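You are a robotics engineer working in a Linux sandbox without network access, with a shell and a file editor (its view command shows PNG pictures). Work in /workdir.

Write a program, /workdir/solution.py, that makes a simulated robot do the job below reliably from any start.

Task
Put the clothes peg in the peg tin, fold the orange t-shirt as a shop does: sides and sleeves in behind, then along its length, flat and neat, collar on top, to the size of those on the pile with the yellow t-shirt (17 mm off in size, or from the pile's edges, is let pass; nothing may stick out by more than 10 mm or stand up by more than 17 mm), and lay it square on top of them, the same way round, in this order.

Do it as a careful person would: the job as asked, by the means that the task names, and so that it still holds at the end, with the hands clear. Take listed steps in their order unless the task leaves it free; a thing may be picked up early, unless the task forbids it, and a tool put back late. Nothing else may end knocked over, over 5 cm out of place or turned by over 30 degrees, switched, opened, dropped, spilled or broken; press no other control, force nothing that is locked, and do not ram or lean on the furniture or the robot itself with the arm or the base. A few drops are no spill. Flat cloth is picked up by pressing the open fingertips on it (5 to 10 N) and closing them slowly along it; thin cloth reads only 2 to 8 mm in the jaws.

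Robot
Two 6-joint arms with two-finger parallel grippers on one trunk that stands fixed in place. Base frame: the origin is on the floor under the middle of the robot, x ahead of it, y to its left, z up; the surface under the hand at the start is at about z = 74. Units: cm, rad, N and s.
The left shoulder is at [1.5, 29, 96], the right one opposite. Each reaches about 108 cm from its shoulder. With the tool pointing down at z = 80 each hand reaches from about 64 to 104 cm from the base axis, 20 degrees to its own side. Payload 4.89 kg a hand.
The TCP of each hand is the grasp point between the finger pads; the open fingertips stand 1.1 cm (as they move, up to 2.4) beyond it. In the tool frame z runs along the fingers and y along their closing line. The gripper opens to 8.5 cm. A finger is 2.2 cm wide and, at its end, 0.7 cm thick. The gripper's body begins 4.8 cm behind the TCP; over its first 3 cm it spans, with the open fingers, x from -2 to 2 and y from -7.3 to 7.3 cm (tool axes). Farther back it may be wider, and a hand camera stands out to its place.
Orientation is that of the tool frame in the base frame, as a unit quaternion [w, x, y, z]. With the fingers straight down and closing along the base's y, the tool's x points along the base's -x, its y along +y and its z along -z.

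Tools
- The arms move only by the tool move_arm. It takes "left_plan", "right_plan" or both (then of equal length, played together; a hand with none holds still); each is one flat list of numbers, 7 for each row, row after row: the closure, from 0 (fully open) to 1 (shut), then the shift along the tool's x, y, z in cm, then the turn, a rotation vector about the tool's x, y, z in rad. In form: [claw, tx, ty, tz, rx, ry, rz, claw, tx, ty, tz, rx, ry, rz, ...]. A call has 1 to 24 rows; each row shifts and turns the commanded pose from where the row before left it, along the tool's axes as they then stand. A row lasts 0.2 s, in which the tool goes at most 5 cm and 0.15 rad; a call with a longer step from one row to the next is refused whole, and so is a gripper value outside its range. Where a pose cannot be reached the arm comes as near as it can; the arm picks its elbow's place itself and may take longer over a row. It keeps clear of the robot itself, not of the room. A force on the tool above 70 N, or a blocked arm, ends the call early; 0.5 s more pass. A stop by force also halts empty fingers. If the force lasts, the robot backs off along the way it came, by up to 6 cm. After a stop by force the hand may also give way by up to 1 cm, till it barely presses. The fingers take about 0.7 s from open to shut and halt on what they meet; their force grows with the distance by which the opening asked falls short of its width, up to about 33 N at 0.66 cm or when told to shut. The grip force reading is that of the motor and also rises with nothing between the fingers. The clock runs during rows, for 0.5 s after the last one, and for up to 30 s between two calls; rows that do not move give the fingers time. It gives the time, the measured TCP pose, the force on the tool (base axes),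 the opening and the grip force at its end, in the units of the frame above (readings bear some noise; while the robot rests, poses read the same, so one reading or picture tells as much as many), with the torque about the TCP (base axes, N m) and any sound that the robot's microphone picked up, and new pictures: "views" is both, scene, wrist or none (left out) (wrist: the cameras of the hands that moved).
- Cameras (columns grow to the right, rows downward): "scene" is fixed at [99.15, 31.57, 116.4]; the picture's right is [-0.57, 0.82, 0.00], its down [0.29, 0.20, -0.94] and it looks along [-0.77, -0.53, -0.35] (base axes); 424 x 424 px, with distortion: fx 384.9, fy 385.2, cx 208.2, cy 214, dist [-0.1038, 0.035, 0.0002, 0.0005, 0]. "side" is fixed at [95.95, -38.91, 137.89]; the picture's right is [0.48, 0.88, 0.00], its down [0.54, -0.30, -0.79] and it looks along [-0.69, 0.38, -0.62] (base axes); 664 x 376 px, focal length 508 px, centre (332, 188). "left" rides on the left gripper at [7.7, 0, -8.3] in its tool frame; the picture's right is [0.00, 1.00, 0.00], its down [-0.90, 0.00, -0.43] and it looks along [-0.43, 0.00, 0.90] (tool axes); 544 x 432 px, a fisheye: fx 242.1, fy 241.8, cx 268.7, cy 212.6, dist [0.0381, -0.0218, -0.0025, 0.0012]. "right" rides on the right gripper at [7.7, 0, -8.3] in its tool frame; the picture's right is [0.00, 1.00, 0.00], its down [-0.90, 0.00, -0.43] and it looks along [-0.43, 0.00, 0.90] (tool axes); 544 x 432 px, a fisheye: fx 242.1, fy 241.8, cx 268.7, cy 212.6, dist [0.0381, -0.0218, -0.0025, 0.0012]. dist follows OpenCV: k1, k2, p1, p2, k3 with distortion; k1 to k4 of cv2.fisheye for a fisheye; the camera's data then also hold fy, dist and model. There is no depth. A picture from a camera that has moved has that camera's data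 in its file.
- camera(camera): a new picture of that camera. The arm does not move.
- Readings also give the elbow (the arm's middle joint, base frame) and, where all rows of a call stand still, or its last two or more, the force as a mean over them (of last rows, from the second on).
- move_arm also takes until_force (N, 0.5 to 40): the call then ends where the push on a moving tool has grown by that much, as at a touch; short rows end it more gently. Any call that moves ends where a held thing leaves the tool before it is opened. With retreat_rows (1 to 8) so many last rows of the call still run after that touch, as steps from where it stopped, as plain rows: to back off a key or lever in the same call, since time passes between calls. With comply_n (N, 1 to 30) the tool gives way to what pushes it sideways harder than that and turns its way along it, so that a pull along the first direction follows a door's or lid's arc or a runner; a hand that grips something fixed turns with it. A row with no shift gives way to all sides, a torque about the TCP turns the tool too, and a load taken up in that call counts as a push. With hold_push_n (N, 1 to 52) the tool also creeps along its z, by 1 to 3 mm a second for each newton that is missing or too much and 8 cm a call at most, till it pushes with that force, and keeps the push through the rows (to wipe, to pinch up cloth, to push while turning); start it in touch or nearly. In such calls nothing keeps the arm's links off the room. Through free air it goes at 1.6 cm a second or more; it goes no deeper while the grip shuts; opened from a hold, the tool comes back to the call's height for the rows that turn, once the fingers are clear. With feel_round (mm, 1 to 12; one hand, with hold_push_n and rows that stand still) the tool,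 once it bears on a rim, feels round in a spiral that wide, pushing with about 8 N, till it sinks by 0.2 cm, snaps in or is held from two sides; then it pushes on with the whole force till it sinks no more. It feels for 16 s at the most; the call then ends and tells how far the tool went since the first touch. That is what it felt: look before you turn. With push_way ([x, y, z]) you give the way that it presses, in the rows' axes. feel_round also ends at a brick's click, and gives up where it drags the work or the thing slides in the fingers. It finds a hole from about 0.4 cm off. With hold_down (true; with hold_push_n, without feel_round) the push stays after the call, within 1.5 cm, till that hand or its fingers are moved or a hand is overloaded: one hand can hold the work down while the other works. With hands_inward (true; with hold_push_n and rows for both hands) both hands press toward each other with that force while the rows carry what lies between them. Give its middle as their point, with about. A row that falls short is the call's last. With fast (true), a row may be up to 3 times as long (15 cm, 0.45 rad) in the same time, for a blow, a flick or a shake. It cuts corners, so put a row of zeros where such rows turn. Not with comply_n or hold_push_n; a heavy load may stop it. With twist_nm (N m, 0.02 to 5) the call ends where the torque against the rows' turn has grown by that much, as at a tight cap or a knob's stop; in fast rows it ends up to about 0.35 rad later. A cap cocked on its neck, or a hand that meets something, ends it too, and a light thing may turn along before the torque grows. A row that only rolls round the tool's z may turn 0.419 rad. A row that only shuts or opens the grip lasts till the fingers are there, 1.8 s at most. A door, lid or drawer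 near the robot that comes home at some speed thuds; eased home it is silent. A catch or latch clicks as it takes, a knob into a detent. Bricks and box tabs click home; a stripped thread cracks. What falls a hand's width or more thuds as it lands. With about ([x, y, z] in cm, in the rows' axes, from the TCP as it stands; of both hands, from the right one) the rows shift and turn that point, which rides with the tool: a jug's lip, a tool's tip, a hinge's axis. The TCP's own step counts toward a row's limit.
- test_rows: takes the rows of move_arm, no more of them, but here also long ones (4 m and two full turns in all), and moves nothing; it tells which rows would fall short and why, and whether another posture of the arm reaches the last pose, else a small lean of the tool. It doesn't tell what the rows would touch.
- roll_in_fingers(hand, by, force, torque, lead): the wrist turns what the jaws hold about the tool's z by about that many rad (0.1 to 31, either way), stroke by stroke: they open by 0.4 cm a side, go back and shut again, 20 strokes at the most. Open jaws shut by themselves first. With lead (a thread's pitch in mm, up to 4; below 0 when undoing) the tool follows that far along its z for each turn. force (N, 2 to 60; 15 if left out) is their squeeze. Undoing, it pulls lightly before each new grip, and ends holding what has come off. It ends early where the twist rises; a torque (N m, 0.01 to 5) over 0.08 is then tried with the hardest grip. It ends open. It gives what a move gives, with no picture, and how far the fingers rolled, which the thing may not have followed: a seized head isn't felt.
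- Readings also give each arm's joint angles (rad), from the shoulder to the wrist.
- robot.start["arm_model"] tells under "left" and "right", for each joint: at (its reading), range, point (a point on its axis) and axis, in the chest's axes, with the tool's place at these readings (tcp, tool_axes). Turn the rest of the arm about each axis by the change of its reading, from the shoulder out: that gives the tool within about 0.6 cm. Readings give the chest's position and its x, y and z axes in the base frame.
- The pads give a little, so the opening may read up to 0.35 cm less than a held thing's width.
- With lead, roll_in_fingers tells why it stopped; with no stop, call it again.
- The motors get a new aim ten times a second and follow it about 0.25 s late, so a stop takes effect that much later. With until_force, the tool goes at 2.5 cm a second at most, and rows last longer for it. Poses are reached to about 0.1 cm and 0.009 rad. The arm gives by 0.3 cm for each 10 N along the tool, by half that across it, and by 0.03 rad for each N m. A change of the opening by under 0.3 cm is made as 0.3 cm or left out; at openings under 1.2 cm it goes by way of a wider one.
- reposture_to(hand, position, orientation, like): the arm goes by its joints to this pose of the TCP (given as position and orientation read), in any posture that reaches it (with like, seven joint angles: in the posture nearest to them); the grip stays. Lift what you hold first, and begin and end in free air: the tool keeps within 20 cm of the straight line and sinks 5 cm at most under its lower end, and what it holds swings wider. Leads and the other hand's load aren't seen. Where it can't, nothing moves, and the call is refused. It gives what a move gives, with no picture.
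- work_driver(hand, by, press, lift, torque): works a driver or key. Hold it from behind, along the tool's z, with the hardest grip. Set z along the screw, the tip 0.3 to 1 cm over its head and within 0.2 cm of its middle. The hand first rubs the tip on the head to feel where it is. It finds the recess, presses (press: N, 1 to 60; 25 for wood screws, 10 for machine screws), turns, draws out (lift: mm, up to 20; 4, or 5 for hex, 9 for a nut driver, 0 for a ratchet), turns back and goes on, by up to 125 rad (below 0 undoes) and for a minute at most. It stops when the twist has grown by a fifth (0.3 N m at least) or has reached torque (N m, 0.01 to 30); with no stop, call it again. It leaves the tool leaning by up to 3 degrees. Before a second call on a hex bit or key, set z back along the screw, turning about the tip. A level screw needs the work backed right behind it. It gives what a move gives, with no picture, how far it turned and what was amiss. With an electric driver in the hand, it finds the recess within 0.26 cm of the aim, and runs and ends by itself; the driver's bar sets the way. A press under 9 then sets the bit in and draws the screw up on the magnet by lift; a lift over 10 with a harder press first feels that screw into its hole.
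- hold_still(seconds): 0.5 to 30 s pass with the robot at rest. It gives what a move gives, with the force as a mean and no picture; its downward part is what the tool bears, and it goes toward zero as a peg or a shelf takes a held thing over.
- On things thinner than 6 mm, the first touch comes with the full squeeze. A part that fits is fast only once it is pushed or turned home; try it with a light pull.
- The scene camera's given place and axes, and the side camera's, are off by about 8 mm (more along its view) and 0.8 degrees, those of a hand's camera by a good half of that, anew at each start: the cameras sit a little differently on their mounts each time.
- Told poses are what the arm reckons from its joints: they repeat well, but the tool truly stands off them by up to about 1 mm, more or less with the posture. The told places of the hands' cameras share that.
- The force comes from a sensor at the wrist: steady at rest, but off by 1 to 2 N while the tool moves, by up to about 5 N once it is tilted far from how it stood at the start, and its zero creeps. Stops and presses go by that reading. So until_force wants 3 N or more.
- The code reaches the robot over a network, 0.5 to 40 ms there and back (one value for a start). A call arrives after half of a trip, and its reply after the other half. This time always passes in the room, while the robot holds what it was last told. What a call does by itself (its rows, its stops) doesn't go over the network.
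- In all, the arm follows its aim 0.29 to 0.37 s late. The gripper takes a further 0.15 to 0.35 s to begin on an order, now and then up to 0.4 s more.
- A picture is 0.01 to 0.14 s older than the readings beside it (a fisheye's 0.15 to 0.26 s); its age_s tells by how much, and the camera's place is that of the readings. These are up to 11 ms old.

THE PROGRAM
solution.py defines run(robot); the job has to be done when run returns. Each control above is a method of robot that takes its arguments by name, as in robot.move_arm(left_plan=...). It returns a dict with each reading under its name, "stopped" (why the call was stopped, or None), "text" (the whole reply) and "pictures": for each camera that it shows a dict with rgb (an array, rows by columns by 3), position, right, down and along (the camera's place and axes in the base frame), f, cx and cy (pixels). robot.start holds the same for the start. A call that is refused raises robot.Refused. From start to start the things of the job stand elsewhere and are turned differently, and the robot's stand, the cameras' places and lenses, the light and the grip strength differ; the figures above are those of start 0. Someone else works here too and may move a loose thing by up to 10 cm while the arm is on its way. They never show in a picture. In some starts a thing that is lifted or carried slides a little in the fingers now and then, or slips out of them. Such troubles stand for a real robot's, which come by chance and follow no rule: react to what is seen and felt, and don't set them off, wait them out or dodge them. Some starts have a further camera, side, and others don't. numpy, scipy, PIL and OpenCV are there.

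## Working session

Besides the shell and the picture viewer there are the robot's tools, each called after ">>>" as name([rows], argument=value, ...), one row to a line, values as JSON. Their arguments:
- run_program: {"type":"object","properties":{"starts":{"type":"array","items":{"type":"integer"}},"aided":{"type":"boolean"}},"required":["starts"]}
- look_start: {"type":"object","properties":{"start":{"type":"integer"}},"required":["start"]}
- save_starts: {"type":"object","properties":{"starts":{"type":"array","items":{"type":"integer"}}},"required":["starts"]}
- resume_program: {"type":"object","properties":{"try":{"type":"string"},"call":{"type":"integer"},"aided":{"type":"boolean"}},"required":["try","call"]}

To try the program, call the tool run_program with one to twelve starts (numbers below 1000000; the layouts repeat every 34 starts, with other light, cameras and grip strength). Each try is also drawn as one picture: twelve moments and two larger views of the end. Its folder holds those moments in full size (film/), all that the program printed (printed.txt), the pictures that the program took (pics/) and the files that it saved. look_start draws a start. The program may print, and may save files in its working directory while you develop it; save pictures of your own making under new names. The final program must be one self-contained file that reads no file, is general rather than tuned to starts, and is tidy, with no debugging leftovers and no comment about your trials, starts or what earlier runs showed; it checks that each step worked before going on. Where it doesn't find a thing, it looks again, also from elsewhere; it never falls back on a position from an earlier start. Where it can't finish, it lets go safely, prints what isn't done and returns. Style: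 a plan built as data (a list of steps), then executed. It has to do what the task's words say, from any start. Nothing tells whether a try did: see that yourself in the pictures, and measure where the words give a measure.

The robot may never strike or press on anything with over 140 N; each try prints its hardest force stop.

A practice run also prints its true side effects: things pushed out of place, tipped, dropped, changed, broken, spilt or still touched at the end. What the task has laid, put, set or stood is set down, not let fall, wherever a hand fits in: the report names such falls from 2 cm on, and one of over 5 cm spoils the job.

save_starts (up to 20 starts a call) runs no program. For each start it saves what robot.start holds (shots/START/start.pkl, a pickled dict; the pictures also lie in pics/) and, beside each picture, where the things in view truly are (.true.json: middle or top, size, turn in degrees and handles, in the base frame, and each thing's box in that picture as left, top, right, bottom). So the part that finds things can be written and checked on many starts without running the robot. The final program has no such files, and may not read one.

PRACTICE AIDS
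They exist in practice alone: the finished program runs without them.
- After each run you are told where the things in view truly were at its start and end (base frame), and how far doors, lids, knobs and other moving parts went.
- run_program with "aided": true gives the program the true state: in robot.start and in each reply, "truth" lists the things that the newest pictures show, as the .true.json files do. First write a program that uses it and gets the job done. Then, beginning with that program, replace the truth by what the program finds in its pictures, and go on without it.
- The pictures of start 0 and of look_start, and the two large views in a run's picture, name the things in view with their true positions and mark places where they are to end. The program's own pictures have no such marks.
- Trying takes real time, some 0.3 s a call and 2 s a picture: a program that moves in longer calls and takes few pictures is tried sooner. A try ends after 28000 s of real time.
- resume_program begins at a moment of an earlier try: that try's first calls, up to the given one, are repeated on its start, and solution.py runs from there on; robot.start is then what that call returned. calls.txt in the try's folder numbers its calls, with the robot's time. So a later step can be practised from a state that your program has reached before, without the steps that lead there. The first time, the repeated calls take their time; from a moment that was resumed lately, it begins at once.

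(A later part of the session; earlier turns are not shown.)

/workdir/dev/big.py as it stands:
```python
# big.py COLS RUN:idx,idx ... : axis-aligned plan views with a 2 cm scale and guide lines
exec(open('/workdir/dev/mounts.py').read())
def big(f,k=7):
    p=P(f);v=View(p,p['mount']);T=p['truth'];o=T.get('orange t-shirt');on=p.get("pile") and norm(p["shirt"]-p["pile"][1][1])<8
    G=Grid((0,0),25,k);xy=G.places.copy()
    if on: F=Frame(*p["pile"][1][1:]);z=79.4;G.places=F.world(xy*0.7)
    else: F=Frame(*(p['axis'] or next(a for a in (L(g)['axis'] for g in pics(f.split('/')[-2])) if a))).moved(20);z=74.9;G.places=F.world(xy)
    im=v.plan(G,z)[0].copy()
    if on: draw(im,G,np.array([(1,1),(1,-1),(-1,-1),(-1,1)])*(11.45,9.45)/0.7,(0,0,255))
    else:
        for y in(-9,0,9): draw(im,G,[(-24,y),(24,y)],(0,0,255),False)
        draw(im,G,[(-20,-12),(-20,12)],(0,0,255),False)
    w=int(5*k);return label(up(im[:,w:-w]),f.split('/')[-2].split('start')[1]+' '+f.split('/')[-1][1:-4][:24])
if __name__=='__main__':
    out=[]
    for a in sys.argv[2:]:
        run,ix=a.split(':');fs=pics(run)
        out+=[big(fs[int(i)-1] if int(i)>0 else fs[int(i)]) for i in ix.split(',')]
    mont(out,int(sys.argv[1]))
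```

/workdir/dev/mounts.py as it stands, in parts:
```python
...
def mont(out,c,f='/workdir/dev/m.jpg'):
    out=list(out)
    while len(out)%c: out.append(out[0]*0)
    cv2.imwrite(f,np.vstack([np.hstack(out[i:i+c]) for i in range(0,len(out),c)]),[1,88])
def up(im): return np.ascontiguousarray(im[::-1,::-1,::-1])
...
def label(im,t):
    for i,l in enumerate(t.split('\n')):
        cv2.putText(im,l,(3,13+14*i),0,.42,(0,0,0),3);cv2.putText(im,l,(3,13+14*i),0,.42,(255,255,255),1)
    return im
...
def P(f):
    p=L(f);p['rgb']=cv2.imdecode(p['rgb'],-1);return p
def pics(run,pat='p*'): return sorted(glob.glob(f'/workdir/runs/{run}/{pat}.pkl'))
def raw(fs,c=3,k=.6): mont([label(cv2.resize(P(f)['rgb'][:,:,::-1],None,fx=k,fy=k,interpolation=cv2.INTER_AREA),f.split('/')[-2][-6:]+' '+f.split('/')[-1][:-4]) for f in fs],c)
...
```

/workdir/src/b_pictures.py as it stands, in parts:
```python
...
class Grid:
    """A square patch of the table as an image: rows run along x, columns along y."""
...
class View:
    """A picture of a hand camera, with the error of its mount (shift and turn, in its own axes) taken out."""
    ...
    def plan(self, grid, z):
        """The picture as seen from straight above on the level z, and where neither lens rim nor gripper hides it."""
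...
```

View /workdir/dev/m1.jpg

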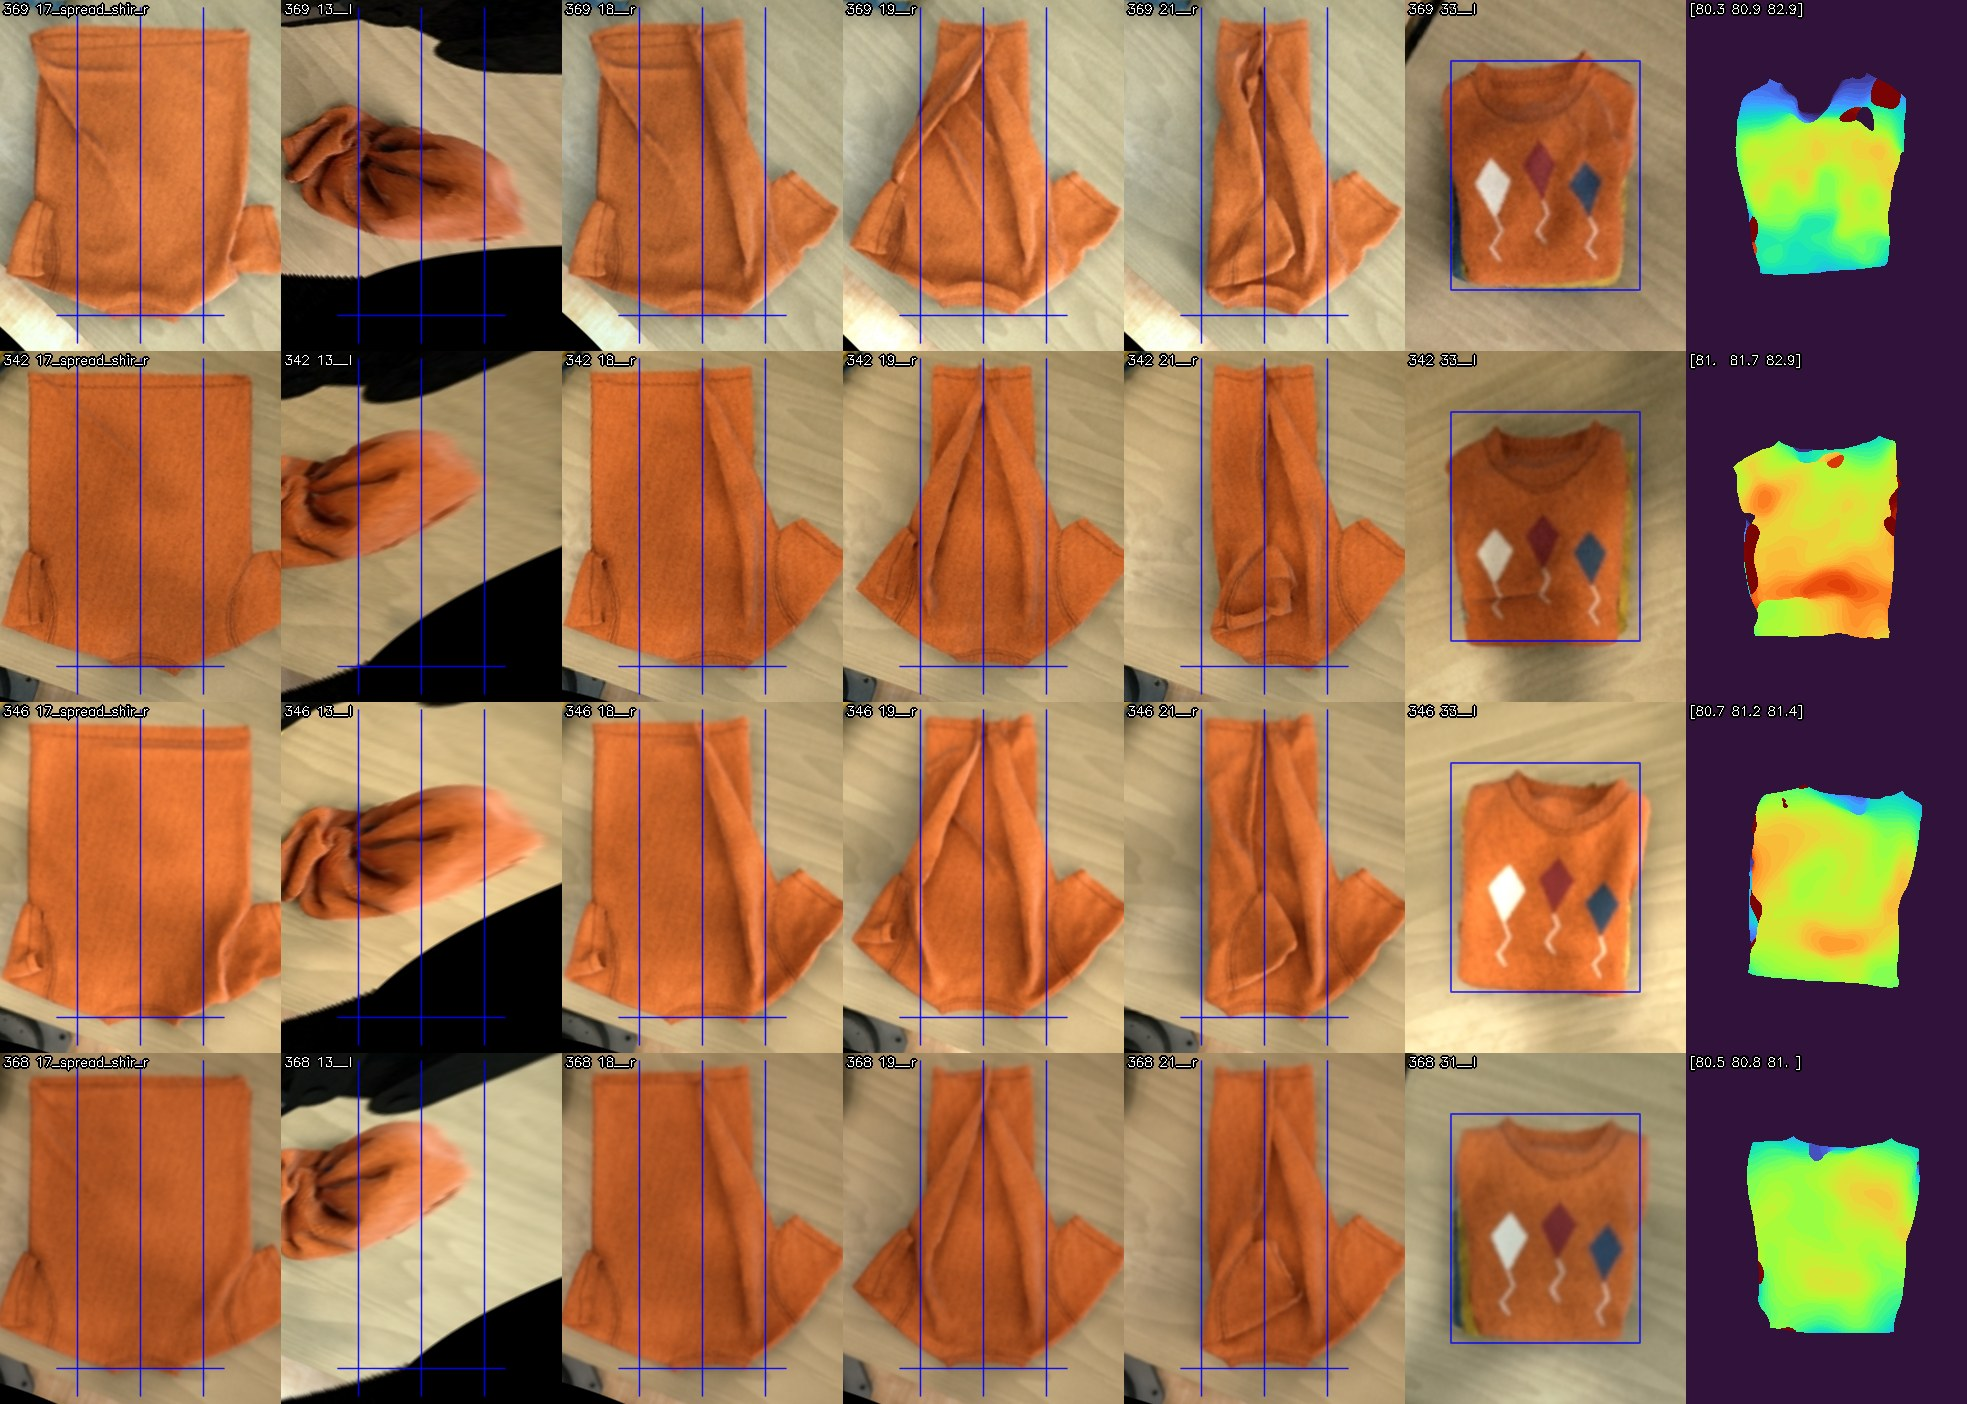

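View /workdir/dev/m2.jpg

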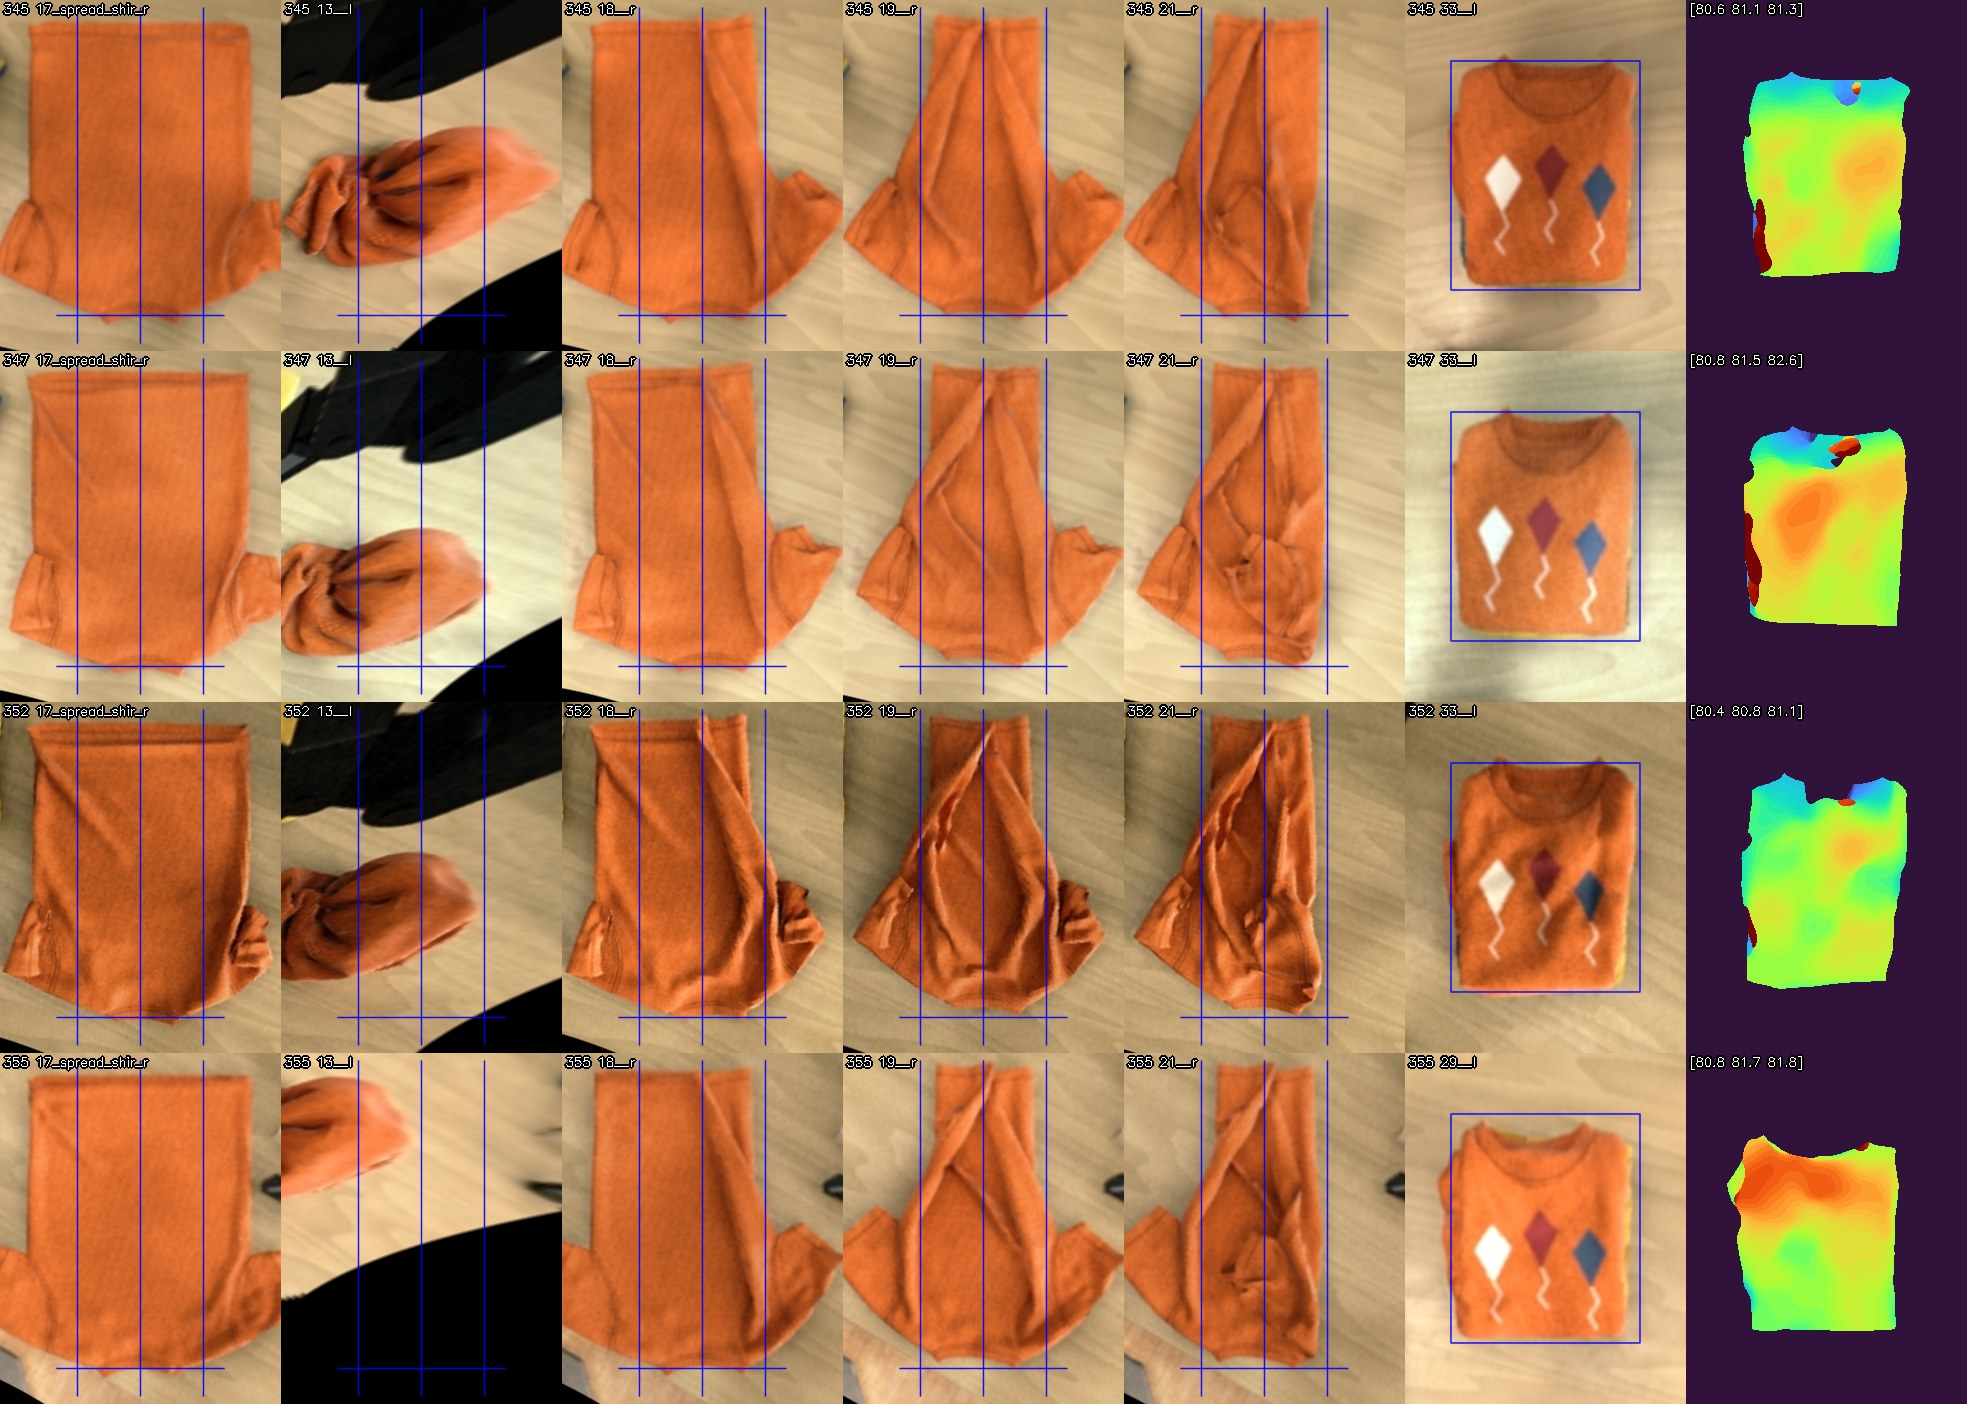

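```bash
cd /workdir; for s in 340 361; do echo "#### $s"; sed -n '/== 2/,$p' runs/046_start$s/log.txt | cut -c1-250; done; python3 - <<'E'
exec(open('/workdir/dev/mounts.py').read())
fs=pics('046_start340')[-5:]+pics('046_start365')[-4:]
raw(fs,3,.8)
E
```

```text
#### 340
== 2 spread the shirt face down
[32] 64.3s spread_shirt
   pic p14_spread_shir_r
   see_shirt -> S([54.2, -20.6],313)
   find_flat_shirt -> None
  [34] 66.1s stretch_out S([54.2, -20.6],313)
     room_for -> F([53.7, -12.6],-90.0)
     loose_end -> B([61.9, -26.6],out-125)
    [34] 66.1s pinch {r:B([61.9, -26.6],out-125)} 4.20
       easiest_axes -> {r:yaw-35,lean0}
         l:z104.0 w8.51 r:z74.2 w0.65 T[[46.0,-22.1,74.1],[53.0,-20.0,74.1],[61.7,-26.9,74.1],[47.0,-13.6,74.1]] n[62.5,-20.9,74.5] top85.0 o0.19
     pic p15_spread_shir-stretch_out_l
    [45] 88.4s pinch {l:B([57.1, -15.6],out0)} 4.20
       easiest_axes -> {l:yaw-90,lean0}
         l:z74.6 w0.72 r:z77.5 w0.61 T[[45.6,-9.9,74.4],[58.7,-31.8,74.2],[53.5,-55.3,77.4],[57.3,-15.2,74.8]] n[47.5,-32.8,75.6] top79.7 o0.38
     room_for -> F([36.7, -37.6],10.0)
    [50] 99.7s tauten 21.80
         half 21.58
    [58] 112.1s let_go {l:(0 0) r:(0 0)} 4.20
         l:z82.5 w4.22 r:z82.5 w4.26 T[[59.8,-8.6,75.1],[54.9,-35.7,74.2],[75.9,-47.1,75.4],[72.1,-14.4,75.4]] n[62.9,-31.1,74.6] top79.3 o0.45
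   pic p16_spread_shir_r
   see_shirt -> S([65.5, -28.6],690)
   find_flat_shirt -> None
  [62] 118.0s lay_by_hem S([65.5, -28.6],690) F([54.6, -25.2],175.5)
     room_for -> F([44.7, -38.6],20.0)
    [62] 118.0s pinch {l:B([61.0, -9.9],out175) r:B([58.5, -39.5],out175)} 3.20
       easiest_axes -> {l:yaw-95,lean0 r:yaw-95,lean0}
         l:z74.2 w0.34 r:z74.2 w0.34 T[[60.9,-8.7,75.0],[56.0,-36.3,74.2],[75.9,-47.1,75.4],[72.1,-14.4,75.4]] n[62.9,-31.1,74.6] top79.3 o0.41
    [69] 134.9s tauten 17.00
         half 16.4
    [76] 146.8s let_go {l:[2.82, 1.03] r:[2.82, 1.03]}
         l:z81.6 w2.62 r:z81.7 w2.62 T[[78.5,-8.5,74.4],[84.8,-37.7,74.9],[63.0,-49.0,76.1],[46.1,-19.8,74.4]] n[50.7,-44.8,74.3] top77.1 o0.91
   pic p17_spread_shir_r
   see_shirt -> S([67.7, -33.0],1389)
   find_flat_shirt -> F([51.0, -44.8],31.4)
== 3 fold the right side in
[80] 152.9s fold_side
   see_shirt -> S([67.7, -33.0],1389)
  [80] 152.9s fold_over [86.53, -30.15] [0.52, -0.85] -6.91 -0.30 1.10
    [81] 155.1s pinch {r:B([86.5, -30.1],out-59)} 2.80
       easiest_axes -> {r:yaw31,lean0}
TXT 84 stopped in row 8 (right hand): the force on the tool changed by as much as was asked; the commanded pose now lies on the row's line, as far along as the tool got
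      [85] 163.6s let_go {r:(0 0)}
           l:z103.9 w2.62 r:z81.5 w2.58 T[[78.5,-8.6,74.3],[84.3,-37.0,75.3],[63.0,-48.9,76.1],[46.1,-19.8,74.4]] n[50.7,-44.8,74.3] top77.1 o0.9
         l:z103.9 w2.62 r:z74.5 w0.3 T[[78.5,-8.6,74.3],[83.1,-34.0,75.6],[63.3,-48.8,76.1],[46.0,-19.8,74.4]] n[50.9,-44.8,74.4] top77.1 o0.87
  [93] 176.5s let_go {r:[-0.78, 1.28]}
       l:z103.9 w2.62 r:z82.0 w2.58 T[[78.5,-8.6,74.3],[83.2,-35.1,75.7],[63.3,-48.8,76.1],[46.0,-19.8,74.4]] n[50.9,-44.8,74.4] top77.1 o0.9
 pic p18__r
 see_shirt -> S([67.7, -32.8],1350)
 half_widths -> [[10.6], [7.7]]
 folded_in -> False
[97] 181.8s <lambda>
1798439226.102992
#### 361
== 2 spread the shirt face down
[36] 83.0s spread_shirt
   pic p16_spread_shir_r
   see_shirt -> S([45.8, -35.6],309)
   find_flat_shirt -> None
  [38] 84.8s stretch_out S([45.8, -35.6],309)
     room_for -> F([46.0, -22.6],-90.0)
     loose_end -> B([54.7, -39.9],out-117)
    [38] 84.8s pinch {r:B([54.7, -39.9],out-117)} 4.20
       easiest_axes -> {r:yaw-27,lean0}
         l:z104.0 w8.51 r:z74.3 w0.47 T[[38.3,-38.9,74.1],[44.7,-35.4,74.1],[54.7,-40.4,74.7],[37.4,-30.5,74.1]] n[54.2,-34.1,74.5] top85.0 o0.2
     pic p17_spread_shir-stretch_out_l
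    [48] 106.7s pinch {l:B([48.3, -23.2],out0)} 4.20
       easiest_axes -> {l:yaw-90,lean0}
         l:z74.3 w0.36 r:z77.5 w0.47 T[[38.4,-21.6,74.2],[48.7,-40.6,75.0],[45.8,-65.9,78.0],[48.2,-21.7,74.1]] n[38.6,-44.8,75.7] top79.4 o0.39
     room_for -> F([25.0, -37.6],-5.0)
    [54] 118.9s tauten 21.80
         half 21.9
TXT 61 left hand out of reach, approached as far as the arm can: row 2 (row 2: the arm would meet the other arm; short by 2.1 cm and 0.0 rad)
     TROUBLE in stretch_out a move ended early: out of reach
   TROUBLE in spread_shirt a move ended early: out of reach
[61] 128.0s <lambda>
1798438940.4864988
```

View /workdir/dev/m.jpg

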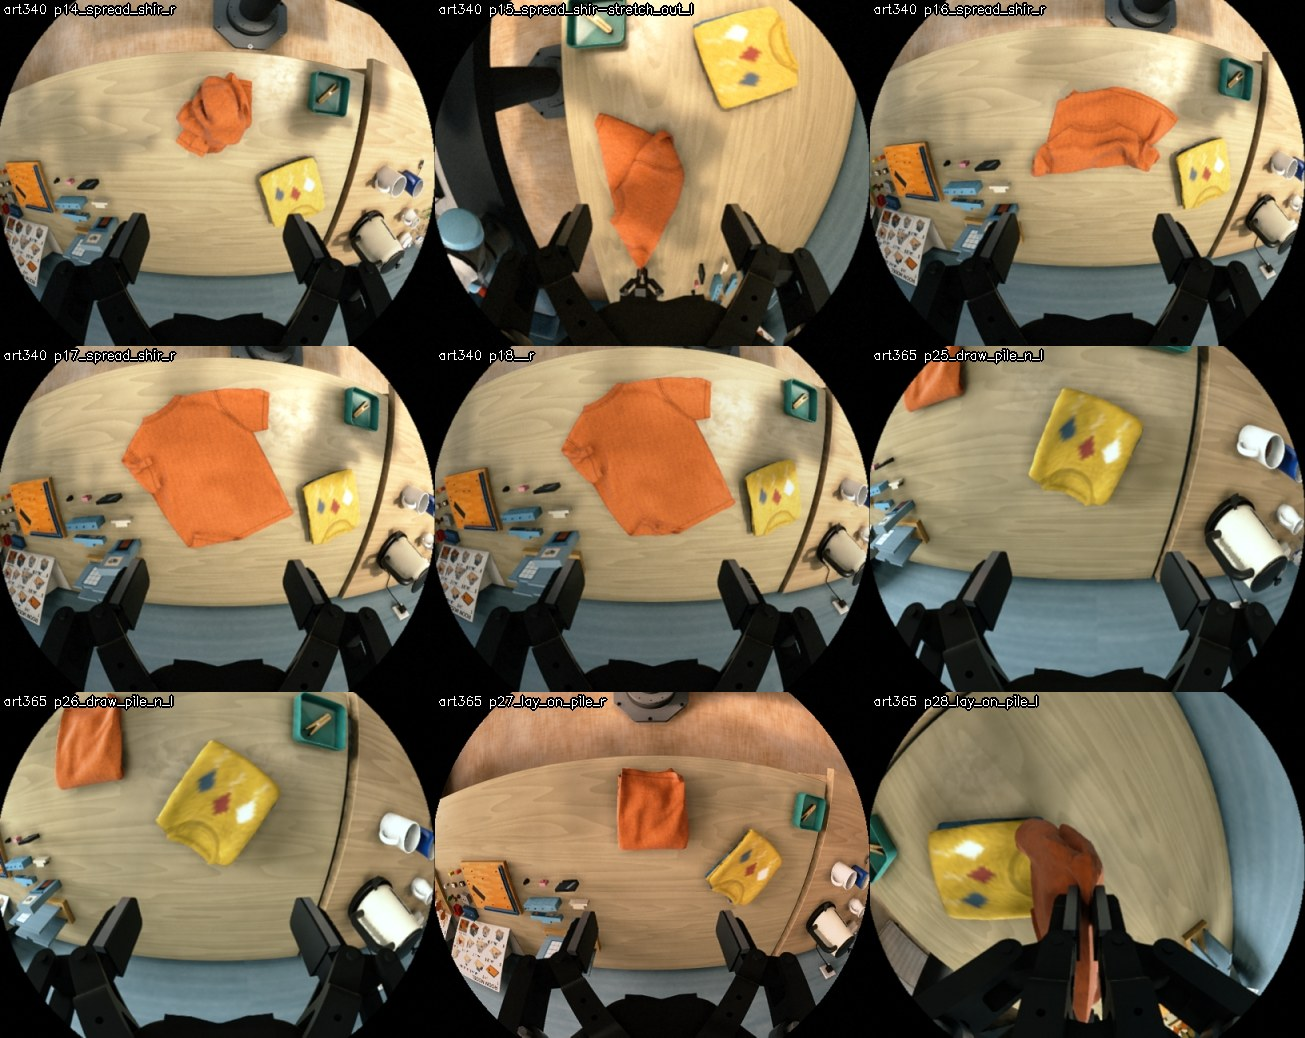

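```bash
cd /workdir; for d in runs/03[5-9]_* runs/04[016]_*; do echo "$d $(grep -m1 'find_pile' $d/log.txt | cut -c1-80) $(grep -c lay_by_hem $d/log.txt)"; done | cut -c6-; python3 dev/big.py 4 046_start340:16,17,18 046_start369:17
```

```text
035_start109    find_pile -> P(F([66.5, 0.9],-3.2),[21.7, 17.9, 77.6]) 0
036_start0  0
037_start205    find_pile -> P(F([60.9, 12.6],29.0),[21.6, 17.7, 77.9]) 1
037_start207    find_pile -> P(F([66.8, 0.0],14.5),[21.6, 17.6, 77.9]) 5
037_start208    find_pile -> P(F([84.4, 7.4],-13.3),[21.6, 18.1, 77.3]) 1
037_start214    find_pile -> P(F([90.8, 3.7],-5.5),[21.8, 17.9, 77.2]) 1
038_start208    find_pile -> P(F([84.4, 7.4],-12.7),[21.6, 18.1, 77.3]) 0
039_start241    find_pile -> P(F([66.8, -0.0],14.7),[21.4, 17.3, 78.1]) 1
039_start246    find_pile -> P(F([85.1, 18.2],8.7),[21.5, 17.7, 77.6]) 1
039_start257    find_pile -> P(F([81.2, -2.8],-10.2),[21.7, 17.8, 77.4]) 1
039_start264    find_pile -> P(F([88.1, 15.8],-3.3),[21.7, 17.9, 77.7]) 1
039_start268    find_pile -> P(F([62.1, 12.3],-3.8),[21.3, 17.0, 77.7]) 0
039_start271    find_pile -> P(F([58.1, 13.5],0.4),[21.6, 18.2, 77.8]) 1
040_start280    find_pile -> P(F([85.0, 18.0],9.0),[21.6, 18.0, 77.6]) 1
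040_start286    find_pile -> P(F([78.1, 6.3],11.3),[21.7, 17.9, 77.8]) 1
040_start288    find_pile -> P(F([87.3, -0.6],-12.8),[21.8, 17.9, 77.7]) 2
040_start293    find_pile -> P(F([67.8, -7.7],-7.5),[21.7, 18.1, 77.8]) 1
040_start302    find_pile -> P(F([62.2, 12.6],-3.3),[21.5, 17.6, 77.8]) 1
040_start304    find_pile -> P(F([88.4, 18.3],-7.4),[21.3, 18.0, 77.9]) 1
041_start315    find_pile -> P(F([66.6, 0.7],-14.4),[21.8, 17.8, 77.7]) 1
041_start317    find_pile -> P(F([63.1, -3.4],27.0),[21.7, 17.6, 77.9]) 1
041_start322    find_pile -> P(F([87.3, -0.4],-12.3),[21.8, 17.7, 77.8]) 1
041_start325    find_pile -> P(F([81.3, -2.6],-10.5),[21.7, 17.9, 77.7]) 1
041_start327    find_pile -> P(F([68.1, -7.2],-7.5),[21.7, 17.8, 77.8]) 1
041_start335    find_pile -> P(F([81.7, -1.9],29.9),[21.3, 17.0, 77.7]) 1
046_start340    find_pile -> P(F([76.9, 3.3],24.4),[21.9, 17.2, 77.5]) 1
046_start342    find_pile -> P(F([76.9, 0.5],-24.0),[21.9, 18.1, 77.3]) 1
046_start345    find_pile -> P(F([66.1, 7.7],-9.1),[21.5, 18.0, 77.9]) 1
046_start346    find_pile -> P(F([78.2, 10.6],-15.0),[21.7, 17.9, 77.5]) 1
046_start347    find_pile -> P(F([66.5, 0.9],-3.7),[21.7, 17.7, 77.6]) 1
046_start352    find_pile -> P(F([66.4, 11.3],26.1),[21.7, 17.4, 78.0]) 1
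046_start355    find_pile -> P(F([89.6, 25.8],10.7),[21.6, 17.3, 78.1]) 1
046_start360    find_pile -> P(F([103.3, -8.1],35.2),[21.4, 17.3, 78.0]) 1
046_start361    find_pile -> P(F([68.3, -7.6],-7.4),[21.8, 17.6, 77.3]) 0
046_start365    find_pile -> P(F([92.8, 35.1],-22.0),[22.9, 17.5, 76.6]) 1
046_start368    find_pile -> P(F([81.8, 2.8],19.3),[21.7, 17.5, 77.5]) 1
046_start369    find_pile -> P(F([81.2, -2.2],30.8),[21.5, 17.4, 77.3]) 1
```

View /workdir/dev/m.jpg

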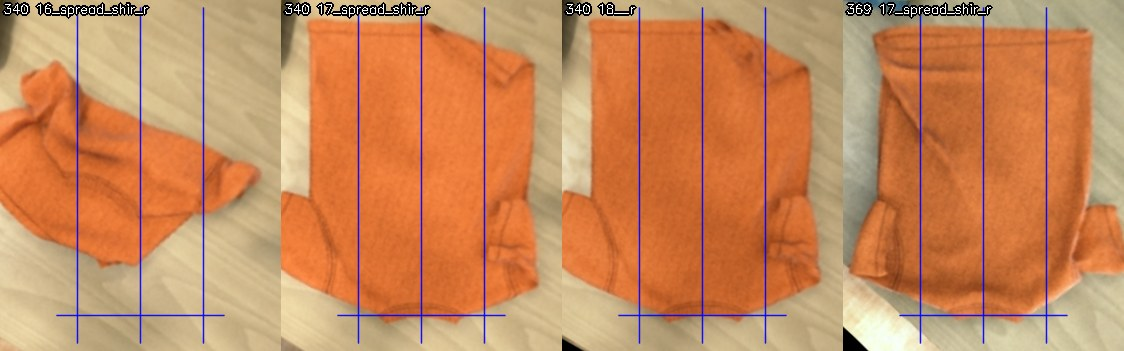

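```bash
cd /workdir; ls runs/046_start340/film runs/046_start361/film; for d in runs/039_* runs/04[016]_*; do echo "$d $(grep 'room_for' $d/log.txt | sed 's/.*F(//' | tr '\n' ' ') $(grep -m1 -A1 'let_go {l:(0 0) r:(0 0)} 4.2' $d/log.txt | tail -1 | sed 's/.*T\[//' | cut -c1-76)"; done | cut -c6-
```

```text
runs/046_start340/film:
00_0s.png
01_14s.png
02_44s.png
03_57s.png
04_69s.png
05_82s.png
06_100s.png
07_112s.png
08_126s.png
09_143s.png
10_171s.png
11_182s.png

runs/046_start361/film:
00_0s.png
01_11s.png
02_19s.png
03_47s.png
04_62s.png
05_68s.png
06_79s.png
07_85s.png
08_97s.png
09_110s.png
10_119s.png
11_128s.png
039_start241 [43.6, -18.9],-80.0) [23.6, -30.9],-5.0) [37.6, -33.9],10.0)           l:z82.5 w4.25 r:z82.5 w4.16
039_start246 [70.8, 0.4],-90.0) [48.8, -18.6],0.0) [59.8, -33.6],40.0)           l:z82.7 w4.2 r:z82.4 w4.24
039_start257 [61.1, -18.0],-90.0) [41.1, -33.0],-5.0) [47.1, -44.0],20.0)           l:z83.1 w4.16 r:z82.6 w4.16
039_start264 [65.8, -0.0],-90.0) [43.8, -14.0],0.0) [50.8, -20.0],10.0)           l:z82.6 w4.16 r:z82.4 w4.21
039_start268 [43.6, -5.3],-81.0) [23.0, -39.9],-1.0)  
039_start271 [44.0, -5.3],-81.0) [25.6, -24.0],4.0) [43.6, -27.3],19.0)           l:z82.4 w4.16 r:z82.5 w4.25
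040_start280 [70.9, 0.4],-90.0) [49.9, -16.6],-5.0) [59.9, -33.6],40.0)           l:z82.9 w4.21 r:z82.4 w4.21
040_start286 [60.6, -12.2],-90.0) [41.6, -34.2],10.0) [48.6, -34.2],20.0)           l:z82.5 w4.24 r:z82.5 w4.2
040_start288 [63.7, -14.7],-90.0) [42.7, -30.7],0.0) [62.7, -51.7],60.0)           l:z82.9 w4.15 r:z82.5 w4.15
040_start293 [45.7, -22.8],-90.0) [25.7, -37.8],-5.0) [50.7, -45.8],20.0)           l:z82.4 w4.19 r:z82.5 w4.19
040_start302 [45.8, -3.2],-90.0) [26.8, -25.2],10.0) [38.8, -25.2],10.0)           l:z82.4 w4.24 r:z82.5 w4.21
040_start304 [75.8, 1.4],-90.0) [56.8, -20.6],10.0) [67.8, -39.6],50.0)           l:z82.7 w4.25 r:z82.6 w4.21
041_start315 [48.7, -15.3],-90.0) [31.7, -37.3],10.0) [40.7, -35.3],10.0)           l:z82.5 w4.19 r:z82.5 w4.19
041_start317 [49.8, -23.0],-89.0) [30.1, -39.3],-4.0) [49.2, -45.0],31.0)           l:z82.7 w4.2 r:z82.6 w4.28
041_start322 [63.7, -14.4],-90.0) [44.7, -28.4],-5.0) [65.7, -15.4],-90.0) [44.7, -28.4],-5.0) [53.7, -45.4],30.0)           l:z83.2 w4.24 r:z82.5 w4.16
041_start325 [60.8, -17.9],-90.0) [39.8, -31.9],-5.0) [46.8, -43.9],20.0)           l:z83.0 w4.15 r:z82.5 w4.22
041_start327 [46.1, -22.7],-90.0) [26.1, -37.7],-5.0) [37.1, -43.7],10.0)           l:z82.4 w4.2 r:z82.5 w4.2
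041_start335 [59.0, -17.1],-90.0) [40.0, -40.1],5.0) [49.0, -51.1],40.0)           l:z82.7 w4.25 r:z82.5 w4.2
046_start340 [53.7, -12.6],-90.0) [36.7, -37.6],10.0) [44.7, -38.6],20.0)  [59.8,-8.6,75.1],[54.9,-35.7,74.2],[75.9,-47.1,75.4],[72.1,-14.4,75.4]] n[62
046_start342 [55.0, -13.1],-90.0) [34.0, -30.1],0.0) [44.0, -43.1],20.0)  [39.6,-16.7,75.4],[42.5,-47.8,75.0],[70.9,-47.7,75.5],[70.8,-11.7,74.1]] n[5
046_start345 [51.0, -9.2],-90.0) [31.0, -28.2],5.0) [46.0, -33.2],20.0)  [34.4,-14.7,74.3],[41.6,-45.1,74.8],[68.3,-43.0,75.0],[65.9,-6.6,74.5]] n[54
046_start346 [54.9, -3.2],-90.0) [35.9, -23.2],5.0) [42.9, -31.2],20.0)  [42.1,-7.3,75.1],[45.4,-38.7,75.0],[74.6,-37.7,75.2],[71.4,-3.5,74.3]] n[59.
046_start347 [49.8, -14.8],-90.0) [31.8, -37.8],10.0) [44.8, -39.8],20.0)  [34.2,-24.6,74.2],[44.1,-55.4,74.7],[70.9,-48.3,75.7],[65.5,-15.2,74.5]] n[5
046_start352 [43.9, -5.0],-80.0) [25.9, -20.0],-5.0) [42.9, -28.0],20.0)  [34.3,-5.8,75.0],[32.9,-37.7,74.8],[59.9,-40.8,75.5],[65.6,-5.9,74.1]] n[49.
046_start355 [69.8, 8.6],-91.0) [48.5, -9.1],-1.0) [56.1, -30.2],29.0)  [55.5,5.9,74.5],[56.5,-26.2,74.7],[85.3,-27.0,75.4],[84.1,9.1,74.3]] n[73.0,
046_start360 [77.8, -19.1],-70.0) [54.8, -36.1],0.0) [68.8, -52.1],50.0)  [60.6,-20.3,73.8],[62.0,-52.1,74.6],[91.1,-53.1,75.7],[92.8,-17.9,74.1]] n[7
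046_start361 [46.0, -22.6],-90.0) [25.0, -37.6],-5.0)  
046_start365 [68.8, 22.5],-90.0) [48.8, 4.5],0.0) [53.8, 0.5],0.0)  [57.3,21.8,74.9],[56.0,-9.8,75.1],[85.4,-11.0,75.7],[85.7,22.5,74.9]] n[70.9
046_start368 [59.0, -15.5],-90.0) [39.0, -29.5],-5.0) [48.0, -39.5],20.0)  [46.1,-16.0,75.0],[45.9,-48.1,74.5],[74.0,-49.5,75.5],[76.6,-14.5,74.1]] n[6
046_start369 [58.9, -18.0],-89.0) [40.3, -41.3],6.0) [49.5, -51.2],41.0)  [44.6,-27.3,74.9],[51.2,-58.6,74.8],[78.9,-55.7,75.2],[75.4,-20.2,74.1]] n[6
```

View /workdir/runs/046_start340/film.png

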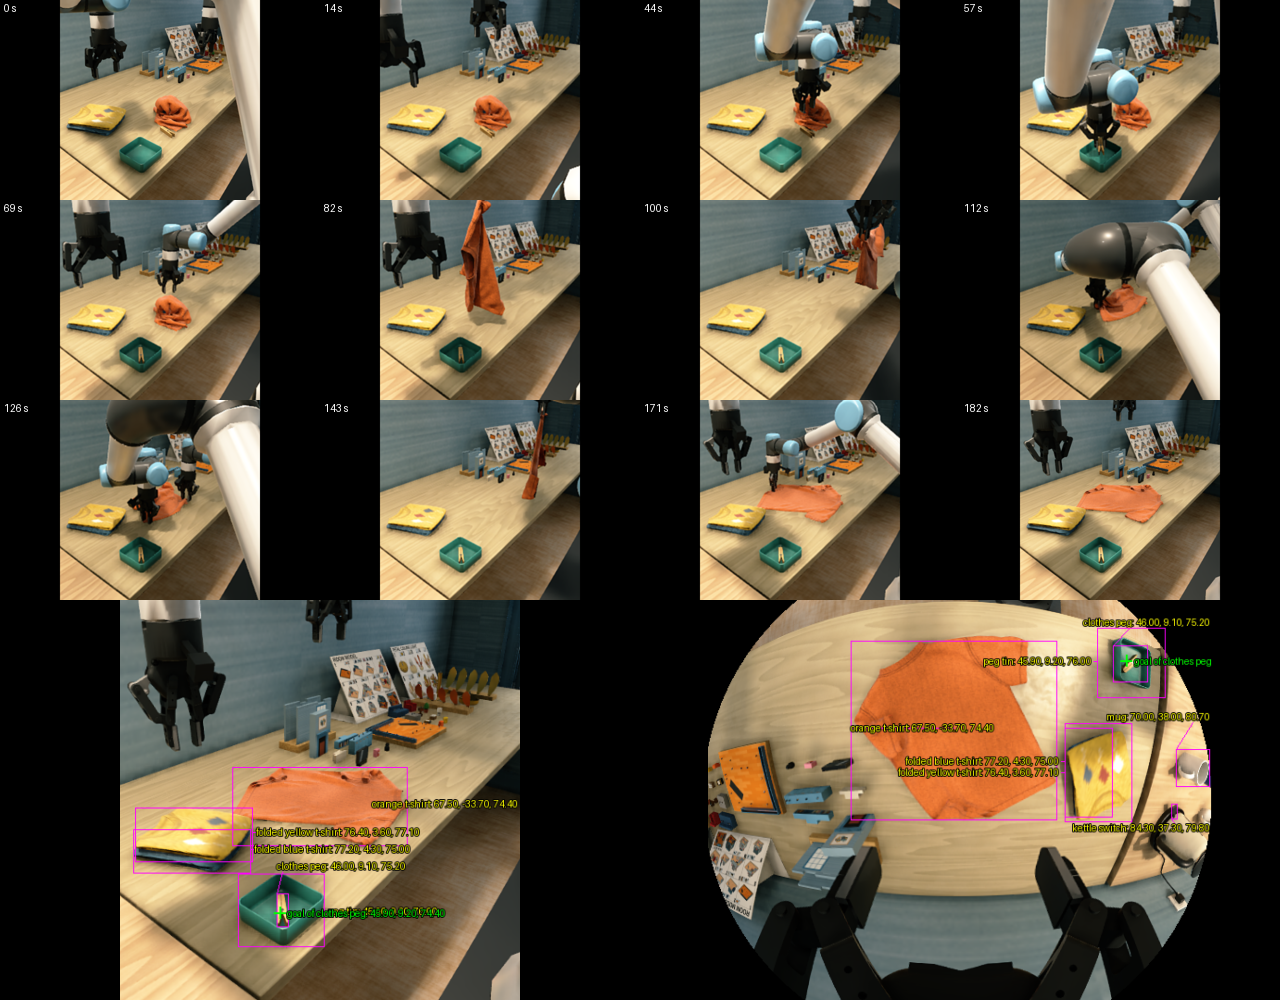

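```bash
cd /workdir; ls runs/046_start347/film runs/046_start369/film runs/046_start342/film | tr '\n' ' '; python3 - <<'E'
exec(open('/workdir/dev/mounts.py').read())
fs=['runs/046_start340/film/06_100s.png','runs/046_start340/film/07_112s.png','runs/046_start361/film/10_119s.png','runs/046_start361/film/11_128s.png']
out=[cv2.resize(cv2.imread(f),(450,450)) for f in fs]
for s in (340,347,369,342):
    f=pics(f'046_start{s}','p*stretch*')[0];p=P(f);v=View(p,p['mount']);c=np.array(p['reading']['right_position'][:2])+(0,25);G=Grid(c,28,8)
    im=v.plan(G,74.8)[0].copy();out.append(label(cv2.resize(up(im),(450,450)),str(s)))
for s in (340,347,369,342):
    f=pics(f'046_start{s}','p*spread_shir_r*')[1];p=P(f);v=View(p,p['mount']);G=Grid(p['shirt'],28,8)
    im=v.plan(G,74.8)[0].copy();out.append(label(cv2.resize(up(im),(450,450)),str(s)))
mont(out,4)
E
```

```text
runs/046_start342/film: 00_0s.png 01_21s.png 02_51s.png 03_74s.png 04_93s.png 05_113s.png 06_139s.png 07_166s.png 08_196s.png 09_245s.png 10_290s.png 11_323s.png  runs/046_start347/film: 00_0s.png 01_20s.png 02_51s.png 03_69s.png 04_90s.png 05_109s.png 06_139s.png 07_167s.png 08_198s.png 09_240s.png 10_283s.png 11_326s.png  runs/046_start369/film: 00_0s.png 01_20s.png 02_51s.png 03_74s.png 04_94s.png 05_112s.png 06_136s.png 07_166s.png 08_195s.png 09_247s.png 10_300s.png 11_337s.png 
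```

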